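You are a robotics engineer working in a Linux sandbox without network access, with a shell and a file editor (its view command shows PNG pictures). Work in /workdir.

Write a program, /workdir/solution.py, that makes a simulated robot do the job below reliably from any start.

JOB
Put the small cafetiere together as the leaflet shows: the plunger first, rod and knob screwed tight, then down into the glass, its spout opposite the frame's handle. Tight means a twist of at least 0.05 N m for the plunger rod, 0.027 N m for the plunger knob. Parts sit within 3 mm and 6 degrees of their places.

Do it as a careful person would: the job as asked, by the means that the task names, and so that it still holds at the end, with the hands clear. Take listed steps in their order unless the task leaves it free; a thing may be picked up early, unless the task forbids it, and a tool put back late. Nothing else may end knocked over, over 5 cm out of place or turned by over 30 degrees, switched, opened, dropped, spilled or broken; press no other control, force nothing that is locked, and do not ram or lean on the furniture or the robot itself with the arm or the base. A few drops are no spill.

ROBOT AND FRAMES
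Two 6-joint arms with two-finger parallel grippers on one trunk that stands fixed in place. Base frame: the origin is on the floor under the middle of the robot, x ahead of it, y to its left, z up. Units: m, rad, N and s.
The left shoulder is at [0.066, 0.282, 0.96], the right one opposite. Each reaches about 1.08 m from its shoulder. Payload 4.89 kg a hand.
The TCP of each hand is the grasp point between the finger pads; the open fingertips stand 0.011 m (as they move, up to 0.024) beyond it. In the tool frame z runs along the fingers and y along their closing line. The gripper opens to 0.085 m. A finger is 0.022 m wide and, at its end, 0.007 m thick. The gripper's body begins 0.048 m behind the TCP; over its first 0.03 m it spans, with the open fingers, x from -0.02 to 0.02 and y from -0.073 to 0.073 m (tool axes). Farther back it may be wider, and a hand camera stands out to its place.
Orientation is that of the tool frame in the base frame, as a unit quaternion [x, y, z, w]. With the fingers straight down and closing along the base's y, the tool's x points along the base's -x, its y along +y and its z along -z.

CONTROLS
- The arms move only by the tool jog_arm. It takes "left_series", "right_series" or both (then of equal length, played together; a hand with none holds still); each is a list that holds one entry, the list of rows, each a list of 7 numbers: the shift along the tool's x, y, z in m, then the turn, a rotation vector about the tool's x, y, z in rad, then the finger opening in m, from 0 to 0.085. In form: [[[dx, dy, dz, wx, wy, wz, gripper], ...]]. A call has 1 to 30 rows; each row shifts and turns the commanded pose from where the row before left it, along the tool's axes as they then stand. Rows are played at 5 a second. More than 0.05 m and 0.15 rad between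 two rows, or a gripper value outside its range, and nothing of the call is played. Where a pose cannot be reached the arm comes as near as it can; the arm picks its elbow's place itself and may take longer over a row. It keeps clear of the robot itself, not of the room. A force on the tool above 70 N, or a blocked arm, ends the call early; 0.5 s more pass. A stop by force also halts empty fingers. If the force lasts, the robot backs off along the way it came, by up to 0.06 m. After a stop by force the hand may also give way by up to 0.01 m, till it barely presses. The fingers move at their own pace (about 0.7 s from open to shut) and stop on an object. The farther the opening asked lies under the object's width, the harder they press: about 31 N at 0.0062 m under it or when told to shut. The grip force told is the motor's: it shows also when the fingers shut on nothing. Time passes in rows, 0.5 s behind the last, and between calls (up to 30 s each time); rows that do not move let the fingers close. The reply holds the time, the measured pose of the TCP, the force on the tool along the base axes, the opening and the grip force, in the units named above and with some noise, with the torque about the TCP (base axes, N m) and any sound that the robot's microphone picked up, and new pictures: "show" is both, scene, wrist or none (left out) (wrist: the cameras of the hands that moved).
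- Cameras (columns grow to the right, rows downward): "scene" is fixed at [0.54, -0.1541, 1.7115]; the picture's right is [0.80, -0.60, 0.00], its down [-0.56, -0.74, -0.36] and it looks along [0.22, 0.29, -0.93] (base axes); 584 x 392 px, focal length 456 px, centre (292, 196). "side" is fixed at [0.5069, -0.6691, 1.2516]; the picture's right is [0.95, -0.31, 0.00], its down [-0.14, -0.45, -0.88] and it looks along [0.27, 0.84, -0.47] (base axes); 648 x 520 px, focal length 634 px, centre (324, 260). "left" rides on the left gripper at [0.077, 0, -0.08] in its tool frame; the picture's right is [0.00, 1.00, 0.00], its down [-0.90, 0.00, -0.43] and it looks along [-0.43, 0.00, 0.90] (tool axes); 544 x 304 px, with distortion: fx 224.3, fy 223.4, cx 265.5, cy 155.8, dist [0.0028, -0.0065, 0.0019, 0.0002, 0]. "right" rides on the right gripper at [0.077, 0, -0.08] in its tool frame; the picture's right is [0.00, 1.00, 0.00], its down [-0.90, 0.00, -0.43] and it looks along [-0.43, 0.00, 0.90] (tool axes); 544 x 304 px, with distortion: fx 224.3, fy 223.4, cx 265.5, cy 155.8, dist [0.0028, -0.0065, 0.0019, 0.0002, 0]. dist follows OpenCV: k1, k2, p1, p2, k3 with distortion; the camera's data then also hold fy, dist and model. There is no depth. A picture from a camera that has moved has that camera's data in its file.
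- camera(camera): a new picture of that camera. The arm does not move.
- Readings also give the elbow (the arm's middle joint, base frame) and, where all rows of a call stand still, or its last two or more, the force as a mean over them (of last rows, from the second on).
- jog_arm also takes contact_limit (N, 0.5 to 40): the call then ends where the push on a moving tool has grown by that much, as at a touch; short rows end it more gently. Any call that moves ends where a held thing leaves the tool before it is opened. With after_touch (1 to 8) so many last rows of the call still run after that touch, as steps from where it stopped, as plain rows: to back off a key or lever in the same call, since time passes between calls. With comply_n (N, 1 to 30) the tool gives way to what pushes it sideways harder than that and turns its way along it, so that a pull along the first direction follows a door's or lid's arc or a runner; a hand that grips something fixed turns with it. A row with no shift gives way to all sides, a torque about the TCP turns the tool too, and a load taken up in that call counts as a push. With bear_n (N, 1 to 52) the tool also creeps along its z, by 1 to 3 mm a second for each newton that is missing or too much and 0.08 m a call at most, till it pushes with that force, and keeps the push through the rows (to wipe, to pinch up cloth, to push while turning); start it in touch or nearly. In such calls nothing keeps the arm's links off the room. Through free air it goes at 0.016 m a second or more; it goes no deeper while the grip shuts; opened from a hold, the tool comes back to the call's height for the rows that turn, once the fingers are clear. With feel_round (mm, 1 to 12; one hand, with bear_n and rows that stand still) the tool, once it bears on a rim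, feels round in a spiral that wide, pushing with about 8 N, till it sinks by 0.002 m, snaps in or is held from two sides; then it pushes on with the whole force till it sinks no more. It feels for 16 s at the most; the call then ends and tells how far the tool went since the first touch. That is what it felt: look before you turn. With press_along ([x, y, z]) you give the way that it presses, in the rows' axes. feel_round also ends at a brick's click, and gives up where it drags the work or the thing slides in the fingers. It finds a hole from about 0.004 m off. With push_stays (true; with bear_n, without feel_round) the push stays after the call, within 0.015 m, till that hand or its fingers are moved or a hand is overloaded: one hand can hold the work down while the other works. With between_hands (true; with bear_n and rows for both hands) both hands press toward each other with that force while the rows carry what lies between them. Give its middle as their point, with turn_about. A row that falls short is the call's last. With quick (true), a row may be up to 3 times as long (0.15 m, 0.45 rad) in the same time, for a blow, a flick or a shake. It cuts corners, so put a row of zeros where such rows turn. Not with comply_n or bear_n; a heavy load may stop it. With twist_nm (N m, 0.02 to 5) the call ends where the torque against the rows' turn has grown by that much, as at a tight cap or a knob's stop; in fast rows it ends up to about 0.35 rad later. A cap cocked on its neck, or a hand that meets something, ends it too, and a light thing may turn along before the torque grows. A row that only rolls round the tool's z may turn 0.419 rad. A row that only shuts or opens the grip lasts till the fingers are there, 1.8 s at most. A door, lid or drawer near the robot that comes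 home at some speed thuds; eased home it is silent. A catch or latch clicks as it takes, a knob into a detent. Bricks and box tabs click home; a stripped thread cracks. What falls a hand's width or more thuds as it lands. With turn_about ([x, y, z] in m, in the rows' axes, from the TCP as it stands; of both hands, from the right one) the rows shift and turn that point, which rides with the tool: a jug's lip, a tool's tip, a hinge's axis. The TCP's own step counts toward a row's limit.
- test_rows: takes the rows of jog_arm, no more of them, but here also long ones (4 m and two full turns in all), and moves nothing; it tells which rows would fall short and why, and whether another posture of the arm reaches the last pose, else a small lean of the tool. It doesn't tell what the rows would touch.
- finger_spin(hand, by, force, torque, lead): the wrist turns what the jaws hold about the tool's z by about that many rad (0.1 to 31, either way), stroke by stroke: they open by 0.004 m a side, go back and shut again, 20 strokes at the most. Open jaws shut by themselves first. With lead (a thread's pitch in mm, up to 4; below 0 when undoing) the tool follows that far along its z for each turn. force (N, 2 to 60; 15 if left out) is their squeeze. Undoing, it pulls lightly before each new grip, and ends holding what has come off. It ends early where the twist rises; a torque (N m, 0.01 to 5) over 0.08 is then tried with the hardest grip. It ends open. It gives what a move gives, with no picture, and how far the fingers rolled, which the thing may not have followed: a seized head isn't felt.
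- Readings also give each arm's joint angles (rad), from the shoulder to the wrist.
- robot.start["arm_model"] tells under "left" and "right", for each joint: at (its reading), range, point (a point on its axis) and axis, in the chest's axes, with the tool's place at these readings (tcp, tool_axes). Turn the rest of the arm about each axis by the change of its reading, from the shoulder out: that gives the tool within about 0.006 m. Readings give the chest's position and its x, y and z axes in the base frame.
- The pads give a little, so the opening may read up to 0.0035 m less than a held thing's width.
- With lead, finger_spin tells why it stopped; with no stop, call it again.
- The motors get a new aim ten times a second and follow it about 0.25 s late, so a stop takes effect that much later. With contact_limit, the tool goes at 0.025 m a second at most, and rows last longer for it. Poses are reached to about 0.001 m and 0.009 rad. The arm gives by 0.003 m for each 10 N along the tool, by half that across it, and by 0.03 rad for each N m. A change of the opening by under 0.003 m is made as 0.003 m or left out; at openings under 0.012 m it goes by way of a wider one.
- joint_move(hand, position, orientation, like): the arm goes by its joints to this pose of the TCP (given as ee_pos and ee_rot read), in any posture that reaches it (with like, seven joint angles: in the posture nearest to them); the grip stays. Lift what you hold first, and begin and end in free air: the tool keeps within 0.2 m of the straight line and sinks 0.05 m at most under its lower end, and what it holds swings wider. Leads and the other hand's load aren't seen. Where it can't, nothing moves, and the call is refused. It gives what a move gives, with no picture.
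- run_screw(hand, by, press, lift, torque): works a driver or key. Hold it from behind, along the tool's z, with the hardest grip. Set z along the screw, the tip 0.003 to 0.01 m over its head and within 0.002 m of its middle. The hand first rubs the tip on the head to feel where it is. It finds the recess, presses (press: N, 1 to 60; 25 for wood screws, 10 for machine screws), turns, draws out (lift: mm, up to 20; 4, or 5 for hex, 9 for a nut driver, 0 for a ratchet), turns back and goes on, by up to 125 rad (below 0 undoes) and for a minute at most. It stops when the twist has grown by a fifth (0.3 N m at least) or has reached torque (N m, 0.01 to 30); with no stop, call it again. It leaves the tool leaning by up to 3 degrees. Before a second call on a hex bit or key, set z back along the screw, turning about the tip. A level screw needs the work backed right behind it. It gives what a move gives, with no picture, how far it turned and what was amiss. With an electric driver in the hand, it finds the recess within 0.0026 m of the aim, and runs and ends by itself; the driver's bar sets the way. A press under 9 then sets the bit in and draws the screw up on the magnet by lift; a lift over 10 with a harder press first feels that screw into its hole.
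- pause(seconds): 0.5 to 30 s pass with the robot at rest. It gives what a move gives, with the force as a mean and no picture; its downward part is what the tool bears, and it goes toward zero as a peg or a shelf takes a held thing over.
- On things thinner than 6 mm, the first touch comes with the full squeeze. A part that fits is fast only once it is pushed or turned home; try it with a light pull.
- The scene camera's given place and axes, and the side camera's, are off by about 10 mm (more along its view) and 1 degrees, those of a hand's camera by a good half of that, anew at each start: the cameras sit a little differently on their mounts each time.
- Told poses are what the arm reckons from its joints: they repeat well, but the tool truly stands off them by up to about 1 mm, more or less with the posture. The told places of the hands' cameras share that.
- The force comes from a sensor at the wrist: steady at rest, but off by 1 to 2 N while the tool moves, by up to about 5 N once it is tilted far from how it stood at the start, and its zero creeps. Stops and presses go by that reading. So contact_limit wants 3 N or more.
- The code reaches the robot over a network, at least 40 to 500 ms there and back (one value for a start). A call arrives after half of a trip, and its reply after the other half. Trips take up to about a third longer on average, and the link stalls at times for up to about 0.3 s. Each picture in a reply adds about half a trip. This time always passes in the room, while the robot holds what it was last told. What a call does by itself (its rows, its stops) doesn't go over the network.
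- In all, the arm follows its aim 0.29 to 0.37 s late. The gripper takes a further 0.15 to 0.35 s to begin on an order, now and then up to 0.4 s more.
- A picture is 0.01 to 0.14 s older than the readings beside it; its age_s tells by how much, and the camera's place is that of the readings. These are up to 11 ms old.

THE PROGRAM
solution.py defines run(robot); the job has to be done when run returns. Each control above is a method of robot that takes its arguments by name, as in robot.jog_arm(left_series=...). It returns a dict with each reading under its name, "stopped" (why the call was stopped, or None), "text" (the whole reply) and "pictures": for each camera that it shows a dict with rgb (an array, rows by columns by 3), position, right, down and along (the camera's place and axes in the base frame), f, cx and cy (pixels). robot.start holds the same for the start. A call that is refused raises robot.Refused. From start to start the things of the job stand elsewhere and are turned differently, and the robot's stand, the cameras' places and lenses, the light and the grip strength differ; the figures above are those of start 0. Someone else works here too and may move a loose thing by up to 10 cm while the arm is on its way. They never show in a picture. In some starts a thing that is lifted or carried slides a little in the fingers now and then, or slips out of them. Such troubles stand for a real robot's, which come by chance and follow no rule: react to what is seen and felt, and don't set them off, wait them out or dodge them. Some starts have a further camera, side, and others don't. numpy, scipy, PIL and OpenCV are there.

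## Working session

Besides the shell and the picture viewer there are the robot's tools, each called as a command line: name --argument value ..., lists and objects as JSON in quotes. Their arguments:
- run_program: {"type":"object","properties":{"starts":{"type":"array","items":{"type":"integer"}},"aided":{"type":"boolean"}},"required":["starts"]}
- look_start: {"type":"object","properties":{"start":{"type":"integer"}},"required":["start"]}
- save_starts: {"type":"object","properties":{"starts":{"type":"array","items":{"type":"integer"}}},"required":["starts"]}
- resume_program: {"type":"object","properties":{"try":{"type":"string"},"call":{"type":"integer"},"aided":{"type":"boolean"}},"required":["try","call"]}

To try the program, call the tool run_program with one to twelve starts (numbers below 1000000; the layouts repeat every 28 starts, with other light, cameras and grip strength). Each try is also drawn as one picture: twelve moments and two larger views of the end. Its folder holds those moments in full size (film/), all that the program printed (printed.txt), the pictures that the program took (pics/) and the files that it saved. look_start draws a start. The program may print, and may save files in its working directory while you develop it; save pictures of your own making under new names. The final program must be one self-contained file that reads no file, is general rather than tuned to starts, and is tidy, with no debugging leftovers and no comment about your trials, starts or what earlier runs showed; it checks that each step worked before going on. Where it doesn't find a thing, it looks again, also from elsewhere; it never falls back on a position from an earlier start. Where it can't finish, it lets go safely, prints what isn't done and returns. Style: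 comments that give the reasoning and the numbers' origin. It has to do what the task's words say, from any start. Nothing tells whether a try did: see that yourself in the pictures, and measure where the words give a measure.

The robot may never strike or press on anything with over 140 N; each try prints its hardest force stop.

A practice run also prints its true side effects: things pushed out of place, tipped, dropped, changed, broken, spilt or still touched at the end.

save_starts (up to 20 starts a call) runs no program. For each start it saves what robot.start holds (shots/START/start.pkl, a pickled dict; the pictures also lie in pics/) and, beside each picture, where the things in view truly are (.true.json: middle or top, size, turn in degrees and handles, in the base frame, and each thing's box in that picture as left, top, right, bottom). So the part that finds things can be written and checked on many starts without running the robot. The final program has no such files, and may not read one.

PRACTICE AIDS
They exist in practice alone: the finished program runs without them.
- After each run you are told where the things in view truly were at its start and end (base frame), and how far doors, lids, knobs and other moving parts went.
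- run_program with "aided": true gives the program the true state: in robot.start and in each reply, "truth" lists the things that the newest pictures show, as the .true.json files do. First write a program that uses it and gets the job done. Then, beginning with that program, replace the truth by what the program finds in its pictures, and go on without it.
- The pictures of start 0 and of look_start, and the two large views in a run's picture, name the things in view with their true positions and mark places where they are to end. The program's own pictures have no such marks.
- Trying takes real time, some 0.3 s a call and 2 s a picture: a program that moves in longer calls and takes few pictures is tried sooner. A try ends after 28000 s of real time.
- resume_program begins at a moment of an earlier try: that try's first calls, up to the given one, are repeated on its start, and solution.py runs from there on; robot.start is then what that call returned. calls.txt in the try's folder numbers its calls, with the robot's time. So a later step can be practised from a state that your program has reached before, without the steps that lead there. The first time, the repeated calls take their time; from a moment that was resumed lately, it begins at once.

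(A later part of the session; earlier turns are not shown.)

```bash
cd /workdir && ls && wc -l src/*.py dev/log.py && cat dev/log.py
```

```text
__pycache__
dev
pics
runs
shots
solution.py
src
start0
tools
view
  259 src/a_geometry.py
  190 src/b_vision.py
  234 src/c_scene.py
  226 src/d_arm.py
  165 src/e_plan.py
  559 src/f_job.py
   61 dev/log.py
 1694 total

# ---- development only: log every call, keep every reply with pictures
import pickle, time, sys, traceback
class Spy:
    def __init__(s, robot):
        s.r = robot; s.start = robot.start; s.Refused = robot.Refused; s.n = 0; s.f = open('log.txt', 'w'); s.t = 0; s.T0 = time.time(); s.truth = {}
        s.keep(robot.start)
    def keep(s, r):
        s.t = r.get('time', s.t)
        for t in r.get('truth') or []: s.truth[t['name']] = t
        if r.get('pictures'):
            d = dict(r); d['pictures'] = {k: v for k, v in r['pictures'].items() if k in ('left', 'right')}
            pickle.dump(d, open(f'v{s.n:03d}.pkl', 'wb'))
    def note(s, *a):
        print(f'[{s.n} t{s.t:.0f} w{time.time()-s.T0:.0f}]', *a, file=s.f, flush=True)
    def __getattr__(s, name):
        def call(**k):
            s.n += 1
            r = getattr(s.r, name)(**k); s.keep(r)
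            hs = [h for h in ('left', 'right') if h + '_series' in k]
            opts = {a: b for a, b in k.items() if 'series' not in a}
            s.note('   ', name, opts, *[f"{h[0]} n{len(k.get(h+'_series',[[]])[0])} p{r[h+'_ee_pos']} F{r[h+'_contact_force']} Tz{r[h+'_wrist_torque'][2]} op{r[h+'_opening']} q7 {r[h+'_joint angles'][6]}" for h in hs], (r.get('stopped') or '')[:260], {a: b for a, b in r.items() if 'sound' in a} or '')
            return r
        return call
def _err(self, t):
    T = self.robot.truth.get(t.name)
    if not T: return None
    c = np.array(T['centre'][:2], float)
    if t.name == FRAME: c -= 0.023 * np.array([np.cos(np.radians(T['yaw'])), np.sin(np.radians(T['yaw']))])
    return (np.r_[t.foot[:2] - c, t.foot[2] - T['foot_top_z'][0]] * 1e3).round(1)
Job.err = _err
def _note(self, *a):
    self.robot.note(*a)
    if a[0] == 'TROUBLE':
        self.troubles = getattr(self, 'troubles', 0) + 1
        if self.troubles > 7: raise KeyError('too many troubles')
Job.note = _note
def _extra(self, text):
    if not hasattr(self, 'rng'): self.rng = np.random.default_rng(int(self.robot.start['pictures']['left']['rgb'].sum()))
    return EXTRA and (text == 'end' or text.startswith('set the glass') or self.rng.random() < 0.2)
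EXTRA = True
Job.extra = _extra
def _inhand(self, arm):
    v = View(arm.picture, arm); t = arm.hold.part(arm.pose); x, y, z = v.tool.T; touch = v.tcp + z * (fingertip(v.opening) - 0.005); o = np.zeros(3)
    fr = np.array([np.r_[0.003 * x, o], np.r_[0.003 * z, o], np.r_[0.0003 * y, o], 0.08 * np.r_[np.cross(y, t.foot - touch), y], 0.01 * np.r_[np.cross(x, t.foot - touch), x]])
    g = fit(t, [v], fr)
    self.note('   inhand', t.name, round(g.support, 2), ((g.foot - t.foot) * 1e3).round(1), round(np.cross(t.axis, g.axis) @ y, 3), 'err', self.err(t), 'tilt', self.robot.truth.get(t.name, {}).get('tilt'), 'op', arm.opening)
Job.inhand = _inhand
_read = Arm.read
def _rd(self, reply):
    _read(self, reply)
    if hasattr(self, 'told') and not reply.get('stopped'):
        a = rotvec(self.told.tool.T @ self.pose.tool); d = self.pose.tcp - self.told.tcp
        if np.linalg.norm(a) > 0.012 or np.hypot(*d[:2]) > 0.003: self.robot.note('      drift', (d * 1e3).round(1), a.round(3))
Arm.read = _rd
_run = run
def run(robot):
    spy = Spy(robot)
    try: _run(spy)
    except Exception:
        spy.note(traceback.format_exc()); print('CRASH', traceback.format_exc().splitlines()[-1])
```

```bash
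cd /workdir && cat src/a_geometry.py src/b_vision.py
```

```text
"""Put the small cafetiere together as its leaflet shows.

The leaflet's order: cross plate, fine filter, coarse filter, spiral plate, rod
(screwed tight), lid strainer, domed lid, knob (screwed tight); the plunger down
into the glass; the glass into the frame, its spout opposite the handle.

Only the two hand cameras are used. Every part is a solid of revolution, so one
routine finds them all: it draws the part's outline into the pictures and slides
it onto the edges there. Lengths are in m, angles in rad, forces in N.
"""
import copy
import functools
import itertools

import cv2
import numpy as np
from scipy import ndimage
from scipy.spatial.transform import Rotation

UP = np.array([0.0, 0.0, 1.0])
TABLE = 0.740                  # height of the bench top
BOARD = TABLE + 0.018          # the drying rack's board
PEGS = TABLE + 0.028           # underside of a disc on one of the rack's pegs


class Trouble(Exception):
    """A step did not work; the text says what was seen or felt."""


def turn(vector):
    return Rotation.from_rotvec(vector).as_matrix()


def rotvec(matrix):
    return Rotation.from_matrix(matrix).as_rotvec()


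def wrap(angle):
    return (angle + np.pi) % (2 * np.pi) - np.pi


def unit(vector):
    return vector / np.linalg.norm(vector, axis=-1, keepdims=True)


def tipped(axis):
    """The shortest rotation that takes the vertical to this axis."""
    side = np.cross(UP, axis)
    return turn(side / max(np.linalg.norm(side), 1e-9) * np.arccos(np.clip(axis[2], -1, 1)))


def level(point, z):
    return np.array([point[0], point[1], z])


def apart(a, b):
    """Distance between two points as seen from above."""
    return float(np.hypot(a[0] - b[0], a[1] - b[1]))


# ---------------------------------------------------------------- the parts

class Shape:
    """A solid of revolution, given in mm as measured in close-up pictures.

    profile: (radius, height) from the foot to the top. rings: further circles
    that show from above. hollow: one sees through it, so nothing is hidden.
    sunk: how deep it stands in a hole, out of sight.
    """

    def __init__(self, profile, rings=(), hollow=False, sunk=0):
        self.profile = np.array([(0, profile[0][1]), *profile, (0, profile[-1][1])]) / 1000
        self.rings = np.array(rings).reshape(-1, 2) / 1000
        self.hollow, self.sunk = hollow, sunk / 1000
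        self.radius, self.height = self.profile.max(axis=0)

    def outline(self, eye, step):
        """Points and tangents of the edges that show from eye (all in the part's frame)."""
        far, bearing = np.hypot(eye[0], eye[1]), np.arctan2(eye[1], eye[0])
        points, tangents = [], []

        def circle(r, z):
            a = np.linspace(0, 2 * np.pi, max(12, int(2 * np.pi * r / step)), endpoint=False)
            c, s = np.cos(a + bearing), np.sin(a + bearing)
            return np.cos(a), np.c_[r * c, r * s, z + 0 * a], np.c_[-s, c, 0 * a]

        for before, (r, z), after in zip(self.profile, self.profile[1:], self.profile[2:]):
            low, high = unit((r, z) - before), unit(after - (r, z))
            cos, p, t = circle(r, z)
            faces = [d[1] * (far * cos - r) - d[0] * (eye[2] - z) > 0 for d in (low, high)]
            sharp, ridge = low @ high < 0.7, low[0] * high[1] - low[1] * high[0] > 0
            # A circle shows where it is the silhouette, or a sharp corner between two faces in view.
            keep = (ridge & (faces[0] ^ faces[1])) | (sharp & (faces[0] & faces[1] | self.hollow))
            points.append(p[keep]), tangents.append(t[keep])
        for r, z in self.rings:
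            _, p, t = circle(r, z)
            points.append(p), tangents.append(t)
        # Where the line of sight grazes a cylinder or cone, its side shows as a straight edge.
        for (r0, z0), (r1, z1) in zip(self.profile, self.profile[1:]):
            count = int(np.hypot(r1 - r0, z1 - z0) / step)
            cos = (r0 + (r1 - r0) * (eye[2] - z0) / (z1 - z0)) / max(far, 1e-6) if z1 > z0 else 2
            if count and abs(cos) < 1:
                for a in bearing + np.arccos(cos) * np.array([1, -1]):
                    ends = np.array([[r * np.cos(a), r * np.sin(a), z] for r, z in ((r0, z0), (r1, z1))])
                    along = ends[1] - ends[0]
                    points.append(ends[0] + (np.arange(count)[:, None] + 0.5) / count * along)
                    tangents.append(np.tile(unit(along), (count, 1)))
        points, tangents = np.vstack(points), np.vstack(tangents)
        if self.hollow:
            return points, tangents
        rays = points[:, None] + unit(eye - points)[:, None] * np.geomspace(0.001, 0.06, 14)[:, None]
        wall = np.interp(rays[..., 2], self.profile[:, 1], self.profile[:, 0], left=0, right=0)
        seen = (np.hypot(rays[..., 0], rays[..., 1]) > wall - 0.0004).all(axis=1) & (points[:, 2] >= self.sunk)
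        return points[seen], tangents[seen]

    def carrying(self, part, z):
        """The shape of this one with a part slid onto it, the part's foot at height z."""
        own = self.profile[1:-1]
        cuts = [(np.interp(h, own[:, 1], own[:, 0]), h) for h in (z - 1e-5, z + part.height + 1e-5)]
        above = [cuts[1], *own[own[:, 1] > cuts[1][1]]] if cuts[1][1] < self.height else []
        profile = [*own[own[:, 1] < cuts[0][1]], cuts[0], *(part.profile[1:-1] + (0, z)), *above]
        return Shape(np.array(profile) * 1000, np.vstack([self.rings, part.rings + (0, z)]) * 1000)

    def skin(self):
        """Points on the surface, for clearance checks and for masking it in a picture."""
        length = np.r_[0, np.cumsum(np.linalg.norm(np.diff(self.profile, axis=0), axis=1))]
        at = np.union1d(length, np.arange(0, length[-1], 0.01))
        r, z = (np.r_[np.interp(at, length, column), ring][:, None] for column, ring in zip(self.profile.T, self.rings.T))
        a = np.linspace(0, 2 * np.pi, 20, endpoint=False)
        return np.stack([r * np.cos(a), r * np.sin(a), z + 0 * a], -1).reshape(-1, 3)


CROSS, FINE, COARSE, SPIRAL = "cross plate", "fine filter", "coarse filter", "spiral plate"
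ROD, STRAINER, DOME, KNOB = "plunger rod", "lid strainer", "domed lid", "plunger knob"
GLASS, FRAME = "cafetiere glass", "cafetiere frame"
LEANERS = (CROSS, STRAINER, DOME)       # flat and loose, so they may lie against the rack's edge
SHAPES = {
    CROSS: Shape([(29.5, 0), (29.5, 6), (2.5, 6), (2.5, 27)], rings=[(26, 6)]),
    FINE: Shape([(29.5, 0), (29.5, 3)]),
    COARSE: Shape([(29.5, 0), (29.5, 3)]),
    SPIRAL: Shape([(29.5, 0), (29.5, 6)], rings=[(26, 6)]),
    ROD: Shape([(6.5, 0), (6.5, 17), (3, 17), (3, 139), (2.2, 139), (2.2, 149)], sunk=14),
    STRAINER: Shape([(28.5, 0), (28.5, 12), (34.5, 12), (34.5, 13.7), (9.7, 15), (9.7, 25)], rings=[(3, 25)]),
    DOME: Shape([(35.5, 0), (35.5, 2.5), (24, 9), (11.5, 13.2), (11.5, 23)], rings=[(3, 23)]),
    KNOB: Shape([(8, 0), (12.5, 6), (12.5, 15), (9, 21), (4, 23)]),
    GLASS: Shape([(34, 0), (34, 130)], hollow=True),
    FRAME: Shape([(38, 90)], rings=[(35.5, 90), (34.5, 7)], hollow=True),      # its sides mirror the bench
}
# The frame's handle is a tube; its middle runs through these points (radius, height).
HANDLE = np.array([(46, 82.5), (62, 82.5), (71, 79), (76, 70), (74, 31), (71, 24), (63, 19.5), (46, 15)]) / 1000
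HANDLE_RADIUS = 0.0055

# Height of each part's foot in the finished plunger, which stands on its cross plate.
SEATS = {FINE: 0.006, COARSE: 0.009, SPIRAL: 0.012, ROD: 0.018, STRAINER: 0.0335, DOME: 0.0485, KNOB: 0.1575}
# The glass with the plunger in it: the lid lies on its rim, the knob stands just over the lid.
LID = 0.1325
FILLED = SHAPES[GLASS].carrying(SHAPES[DOME], LID).carrying(SHAPES[KNOB], 0.1625)
GLASS_FLOOR = 0.004            # what the plunger stands on in the glass
FRAME_FLOOR = 0.008            # what the glass stands on in the frame


def built(parts):
    """The shape of the cross plate with these parts on it."""
    return functools.reduce(lambda stack, part: stack.carrying(SHAPES[part], SEATS[part]), parts, SHAPES[CROSS])


class Thing:
    """A part and where it is: the middle of its underside, its axis, and for
    the glass and the frame the bearing of spout or handle."""

    def __init__(self, name, foot, axis=UP, bearing=None, shape=None):
        self.name, self.shape = name, shape or SHAPES[name]
        self.foot, self.axis, self.bearing = np.array(foot, float), np.array(axis, float), bearing
        self.support = 0.0     # share of its outline that was found in the pictures

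    def moved(self, foot, axis=None):
        return Thing(self.name, foot, self.axis if axis is None else axis, self.bearing, self.shape)

    def facing(self, bearing):
        return Thing(self.name, self.foot, self.axis, bearing, self.shape)

    def twisted(self, twist):
        bearing = None if self.bearing is None else self.bearing + twist[5]
        return Thing(self.name, self.foot + twist[:3], turn(twist[3:]) @ self.axis, bearing, self.shape)

    @property
    def handled(self):
        """Is this the frame, with its handle's bearing known?"""
        return self.name == FRAME and self.bearing is not None

    def handle(self, eye):
        """Points and tangents of the handle's two edges as they show from eye."""
        line = np.vstack([np.linspace(a, b, 1 + int(np.linalg.norm(b - a) / 0.003), endpoint=False)
                          for a, b in zip(HANDLE, HANDLE[1:])])
        line = self.foot + line @ [[np.cos(self.bearing), np.sin(self.bearing), 0], UP]
        tangents = unit(np.gradient(line, axis=0))
        sides = np.cross(tangents, unit(eye - line))
        clear = np.linalg.norm(sides, axis=1) > 0.4        # a piece that points at the eye has no edges of its own
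        return np.vstack([(line + k * HANDLE_RADIUS * unit(sides))[clear] for k in (1, -1)]), np.tile(tangents[clear], (2, 1))

    @property
    def top(self):
        return self.foot[2] + self.shape.height

    def columns(self):
        """Upright cylinders (x, y, radius, top) that enclose it."""
        profile = self.shape.profile
        steps = [(r, z) for r, z in profile[1:-1] if not ((profile[:, 0] >= r) & (profile[:, 1] > z)).any()]
        lean = np.hypot(*self.axis[:2])
        columns = [(*(self.foot + z * self.axis)[:2], r, self.foot[2] + z + r * lean) for r, z in steps]
        if self.handled:               # its feet reach out 0.048, its handle 0.084
            way = np.array([np.cos(self.bearing), np.sin(self.bearing)])
            columns += [(*self.foot[:2], 0.048, TABLE + 0.015)]
            columns += [(*(self.foot[:2] + r * way), 0.010, self.top) for r in (0.046, 0.06, 0.075)]
        return columns

    def world(self, points):
        return self.foot + np.asarray(points) @ tipped(self.axis).T


# ---------------------------------------------------------------- the gripper

def fingertip(opening):
    """How far the fingertips stand beyond the TCP: 0.011 when open, up to 0.024 as the
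    fingers swing shut on their links, which are 0.0575 long."""
    return float(np.sqrt(0.0575 ** 2 - (opening / 2 - 0.00565) ** 2) - 0.0331)


def pad_edges(opening):
    """Points and tangents (tool frame) of the edges of both finger pads that the hand's camera sees."""
    near, far = 0.00905, -0.01045      # the pad's two sides; these sizes were measured in the hands' pictures
    y0, y1, z1 = opening / 2, opening / 2 + 0.00817, fingertip(opening)
    z0 = z1 - 0.0351
    lines = [((near, y0, z1), (near, y1, z1), 5), ((near, y0, z1), (far, y0, z1), 8), ((far, y0, z1), (far, y0, z0), 14),
             ((near, y1, z1), (near, y1, z0), 8), ((near, y0 + 0.002, z0), (near, y1, z0), 4)]
    points = np.vstack([np.linspace(a, b, n + 4)[2:-2] for a, b, n in lines])
    tangents = np.vstack([np.tile(unit(np.subtract(b, a)), (n, 1)) for a, b, n in lines])
    return tuple(np.vstack([a, a * (1, -1, 1)]) for a in (points, tangents))


def gripper_blocks(opening):
    """The hand as tapering blocks, each by its 8 corners in the tool frame; the fingers come first.
    The sizes are the robot's data, completed from pictures of the hand."""
    gap, tip = opening / 2, fingertip(opening)
    knuckle = np.interp(opening, [0, 0.06, 0.085], [0.063, 0.072, 0.078])

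    def block(*ends):
        return np.array([[[(x, y, z) for y in ys] for x in xs] for z, xs, ys in ends])

    pad, wide = (-0.011, 0.011), (-0.02, 0.02)
    finger = [block((tip, pad, (gap, gap + 0.007)), (tip - 0.006, pad, (gap, gap + 0.007))),
              block((tip - 0.006, pad, (gap, gap + 0.014)), (tip - 0.038, pad, (gap, gap + 0.015))),
              block((tip - 0.038, (-0.018, 0.018), (gap, gap + 0.026)), (-0.055, wide, (0.012, knuckle)))]
    boxes = [(-0.048, -0.055, wide, (-0.04, 0.04)), (-0.055, -0.095, wide, (-knuckle, knuckle)),
             (-0.095, -0.19, (-0.038, 0.038), (-0.038, 0.038)),
             (-0.085, -0.125, (0.04, 0.10), (-0.015, 0.015)),           # camera and its bracket
             (-0.085, -0.125, (-0.058, -0.032), (-0.018, 0.018))]       # box on the other side
    return (finger + [b * (1, -1, 1) for b in finger]
            + [block((z0, xs, ys), (z1, xs, ys)) for z0, z1, xs, ys in boxes])


# ---------------------------------------------------------------- pictures

class View:
    """One picture of an arm's camera. mount is that camera's error (shift and turn along
    its own axes); all its views share the array, so a calibration corrects them all."""

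    def __init__(self, picture, arm):
        self.mount, self.tcp, self.tool, self.opening = arm.mount, arm.pose.tcp, arm.pose.tool, arm.opening
        self.told_eye, self.told_axes = arm.pose.world(arm.eye), self.tool @ arm.eye_axes
        self.focal = np.array([picture["f"], picture["fy"]])
        self.centre = np.array([picture["cx"], picture["cy"]])
        self.dist = picture["dist"]
        self.rgb = cv2.GaussianBlur(picture["rgb"].astype(np.float32), (0, 0), 0.6)
        self.gx, self.gy = (cv2.Scharr(self.rgb, cv2.CV_32F, *d, scale=1 / 32) for d in ((1, 0), (0, 1)))
        self.slope = np.sqrt((self.gx ** 2 + self.gy ** 2).mean(axis=2))
        self.noise = max(float(np.median(self.slope)), 0.4)   # most of a picture is plain bench
        self.bench = None                                     # its colour; see tint
        self.aim()

    def aim(self):
        """Place the camera by the present calibration and mask the fingers."""
        self.eye = self.told_eye + self.told_axes @ self.mount[:3]
        self.axes = self.told_axes @ turn(self.mount[3:])
        self.free = np.zeros(self.slope.shape, np.float32)
        self.free[3:-3, 3:-3] = 1
        for block in gripper_blocks(self.opening)[:6]:
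            self.hide(self.tcp + block.reshape(-1, 3) @ self.tool.T)

    def hide(self, points):
        hull = cv2.convexHull(np.round(self.project(points)).clip(-4000, 4000).astype(np.int32))
        cv2.fillConvexPoly(self.free, hull, 0)
        cv2.polylines(self.free, [hull], True, 0, 6)

    def without(self, points):
        """This view, less what lies behind these points."""
        view = copy.copy(self)
        view.free = self.free.copy()
        view.hide(points)
        return view

    def project(self, points):
        p = (points - self.eye) @ self.axes
        depth = np.maximum(p[..., 2], 1e-3)
        x, y = (p[..., 0] / depth).clip(-3, 3), (p[..., 1] / depth).clip(-3, 3)
        k1, k2, p1, p2, k3 = self.dist
        r2 = np.minimum(x * x + y * y, 2.5)              # the lens model holds only within the picture
        radial = 1 + r2 * (k1 + r2 * (k2 + r2 * k3))
        bent = np.stack([x * radial + 2 * p1 * x * y + p2 * (r2 + 2 * x * x),
                         y * radial + 2 * p2 * x * y + p1 * (r2 + 2 * y * y)], -1)
        return bent * self.focal + self.centre

    @staticmethod
    def sample(image, pixels):
        """Values of an image at pixels (any array of them), zero outside."""
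        grid = (pixels[None] if pixels.ndim == 2 else pixels).astype(np.float32)
        values = cv2.remap(image, grid[..., 0], grid[..., 1], cv2.INTER_LINEAR)
        return values[0] if pixels.ndim == 2 else values

    def colours(self, points):
        """Colours at points in the room, NaN where the picture does not show them."""
        pixels = self.project(points)
        return np.where(self.sample(self.free, pixels)[..., None] > 0.99, self.sample(self.rgb, pixels), np.nan)

    def outline(self, thing):
        """The thing's edge points that this picture shows: room points, pixels and
        edge normals, and the share of the whole outline that they make up."""
        axes = tipped(thing.axis)
        eye = (self.eye - thing.foot) @ axes
        pixel = np.linalg.norm(eye - UP * thing.shape.height / 2) / self.focal[0]
        points, tangents = thing.shape.outline(eye, max(2.5 * pixel, 0.002))
        pieces = [(thing.foot + points @ axes.T, tangents @ axes.T), *([thing.handle(self.eye)] if thing.handled else [])]
        points, pixels, normals = self.trace(*map(np.vstack, zip(*pieces)))
        shown = self.sample(self.free, pixels) > 0.99
        return points[shown], pixels[shown], normals[shown], shown.mean()

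    def share(self, thing, shift):
        """The share of the thing's outline that would show if the hand stood elsewhere by this shift."""
        return self.outline(thing.moved(thing.foot - shift))[3]

    def trace(self, points, tangents):
        pixels = self.project(points)
        return points, pixels, unit(self.project(points + 2e-4 * tangents) - pixels + 1e-9)[:, ::-1] * (1, -1)

    def pads(self):
        points, tangents = pad_edges(self.opening)
        return self.trace(self.tcp + points @ self.tool.T, tangents @ self.tool.T)

    def edge_strength(self, pixels, normals):
        """0 to 1: is there an edge with this normal? A faint edge counts like a bright
        one, or the glass and the grey metal would lose against every highlight."""
        gx, gy = self.sample(self.gx, pixels), self.sample(self.gy, pixels)
        nx, ny = normals[..., :1], normals[..., 1:]
        across = np.sqrt(((gx * nx + gy * ny) ** 2).mean(axis=-1))
        along = np.sqrt(((gy * nx - gx * ny) ** 2).mean(axis=-1))
        clear = np.maximum(across - 1.5 * along - self.noise, 0)
        return clear / (clear + 1.5 * self.noise), across

    def edges(self, outline, reach, strongest=False):
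        """Match an outline to the nearest (or strongest) edges within reach pixels. Gives the room
        points, how their pixels move across the edge with them, the distances and their weights."""
        points, pixels, normals = outline[:3]
        if len(points) < 8:
            return np.zeros((0, 3)), np.zeros((0, 3)), np.zeros(0), np.zeros(0)
        steps = np.arange(-reach - 1, reach + 1.1, 0.5)
        strength, slope = self.edge_strength(pixels[:, None] + steps[:, None] * normals[:, None], normals[:, None])
        left, middle, right = slope[:, :-2], slope[:, 1:-1], slope[:, 2:]
        merit = ((middle > left) & (middle >= right)) * strength[:, 1:-1]
        best = np.arange(len(points)), (merit * (middle if strongest else np.exp(-(steps[1:-1] / reach) ** 2))).argmax(axis=1)
        bend = np.minimum(left[best] - 2 * middle[best] + right[best], -1e-6)
        offsets = steps[1:-1][best[1]] + (0.25 * (left[best] - right[best]) / bend).clip(-0.5, 0.5)
        rates = np.stack([((self.project(points + d) - pixels) * normals).sum(axis=1) / 1e-4
                          for d in 1e-4 * np.eye(3)], axis=1)
        return points, rates, offsets, merit[best]


def twist_rates(points, rates, pivot):
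    """How edge pixels move with a shift and with a turn about the pivot."""
    return np.hstack([rates, np.cross(points - pivot, rates)])


def trust(offsets, weights, reach):
    """Least-squares weights that let stray edges fade out; a good edge lies within about 0.4 pixel."""
    return weights / (1 + (offsets / (0.2 * reach + 0.1)) ** 2) ** 2 / 0.4 ** 2


def fit(thing, views, freedom=None, reaches=(4, 3, 2, 1.5, 1.5)):
    """Slide a thing's outline onto the edges of the views. Each row of freedom is a way in which it may be
    off, and about how far: a shift and a turn about its foot. Without it, it stays on what it rests on."""
    if freedom is None:
        leans = thing.axis[2] < 1
        freedom = np.diag([0.01, 0.01, 0.002, 0.08, 0.08, 0.1])[[True, True, leans, leans, leans, thing.handled]]
    thing, off = thing.moved(thing.foot), np.zeros(len(freedom))
    for reach in reaches:
        points, rates, offsets, weights = map(np.concatenate, zip(*(v.edges(v.outline(thing), reach) for v in views)))
        if len(points) < 8:
            return thing
        rates = twist_rates(points, rates, thing.foot) @ freedom.T
        weighted = rates.T * trust(offsets, weights, reach)
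        step = np.linalg.solve(weighted @ rates + np.eye(len(off)), weighted @ offsets - off)
        off += step
        thing = thing.twisted(step @ freedom)
    thing.support = float(np.mean(weights * np.exp(-((offsets - rates @ step) / 0.9) ** 2)))
    return thing


def locate(thing, views, spread):
    """Fit the thing within spread of its place, at its height. Ringed parts match their own
    outline in more than one way, so the three likeliest places are all tried."""
    pixel = min(np.linalg.norm(v.eye - thing.foot) / v.focal[0] for v in views)
    count = min(int(spread / (1.3 * pixel)) + 1, 25)
    x, y = np.mgrid[-count:count + 1, -count:count + 1] * spread / count
    shifts, score = np.stack([x, y, 0 * x], -1), np.zeros(x.shape)
    for view in views:
        points, _, normals, _ = view.outline(thing)
        if len(points):
            points, normals = (a[::1 + len(points) // 120] for a in (points, normals))
            pixels = view.project(points + shifts.reshape(-1, 1, 3))
            score += view.edge_strength(pixels, normals[None])[0].sum(axis=1).reshape(x.shape)
    score *= np.hypot(x, y) <= spread
    peaks = (score == ndimage.maximum_filter(score, 3)) & (score >= 0.7 * score.max())
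    starts = shifts[peaks][np.argsort(-score[peaks])[:3]] if score.any() else [0 * UP]
    return max((fit(thing.moved(thing.foot + shift), views) for shift in starts), key=lambda t: t.support)


def calibrate(views):
    """Correct one camera's mount by the finger pads, whose place in the hand is known. That makes it
    exact where it counts, at the fingers: a few tenths of a mm there, 1 to 2 mm across the bench."""
    mount, line = views[0].mount, np.arange(-0.015, 0.0151, 0.001)
    shifts = np.array(list(itertools.product(line, line, line[::2])))
    score = 0
    for view in views:
        points, _, normals = (a[::2] for a in view.pads())
        pixels = view.project(points - (shifts @ view.told_axes.T)[:, None])
        score = score + view.edge_strength(pixels, normals[None])[0].mean(axis=1)
    mount[:3] += shifts[np.argmax(score)]
    prior = np.diag(1 / np.r_[[0.005] * 3, [0.008] * 3] ** 2)      # the robot's data: about 6 mm, 0.6 degrees
    for reach in (5, 5, 4, 3, 3, 2.5, 2, 2, 2):
        normal, pull = prior.copy(), -prior @ mount
        for view in views:
            view.aim()
            points, rates, offsets, weights = view.edges(view.pads(), reach, strongest=True)
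            twist = twist_rates(points, rates, view.eye)
            rates = -np.hstack([twist[:, :3] @ view.told_axes, twist[:, 3:] @ view.told_axes])
            weighted = rates.T * trust(offsets, weights, 1.5 * reach)
            normal, pull = normal + weighted @ rates, pull + weighted @ offsets
        mount += np.linalg.solve(normal, pull)
    for view in views:
        view.aim()
```

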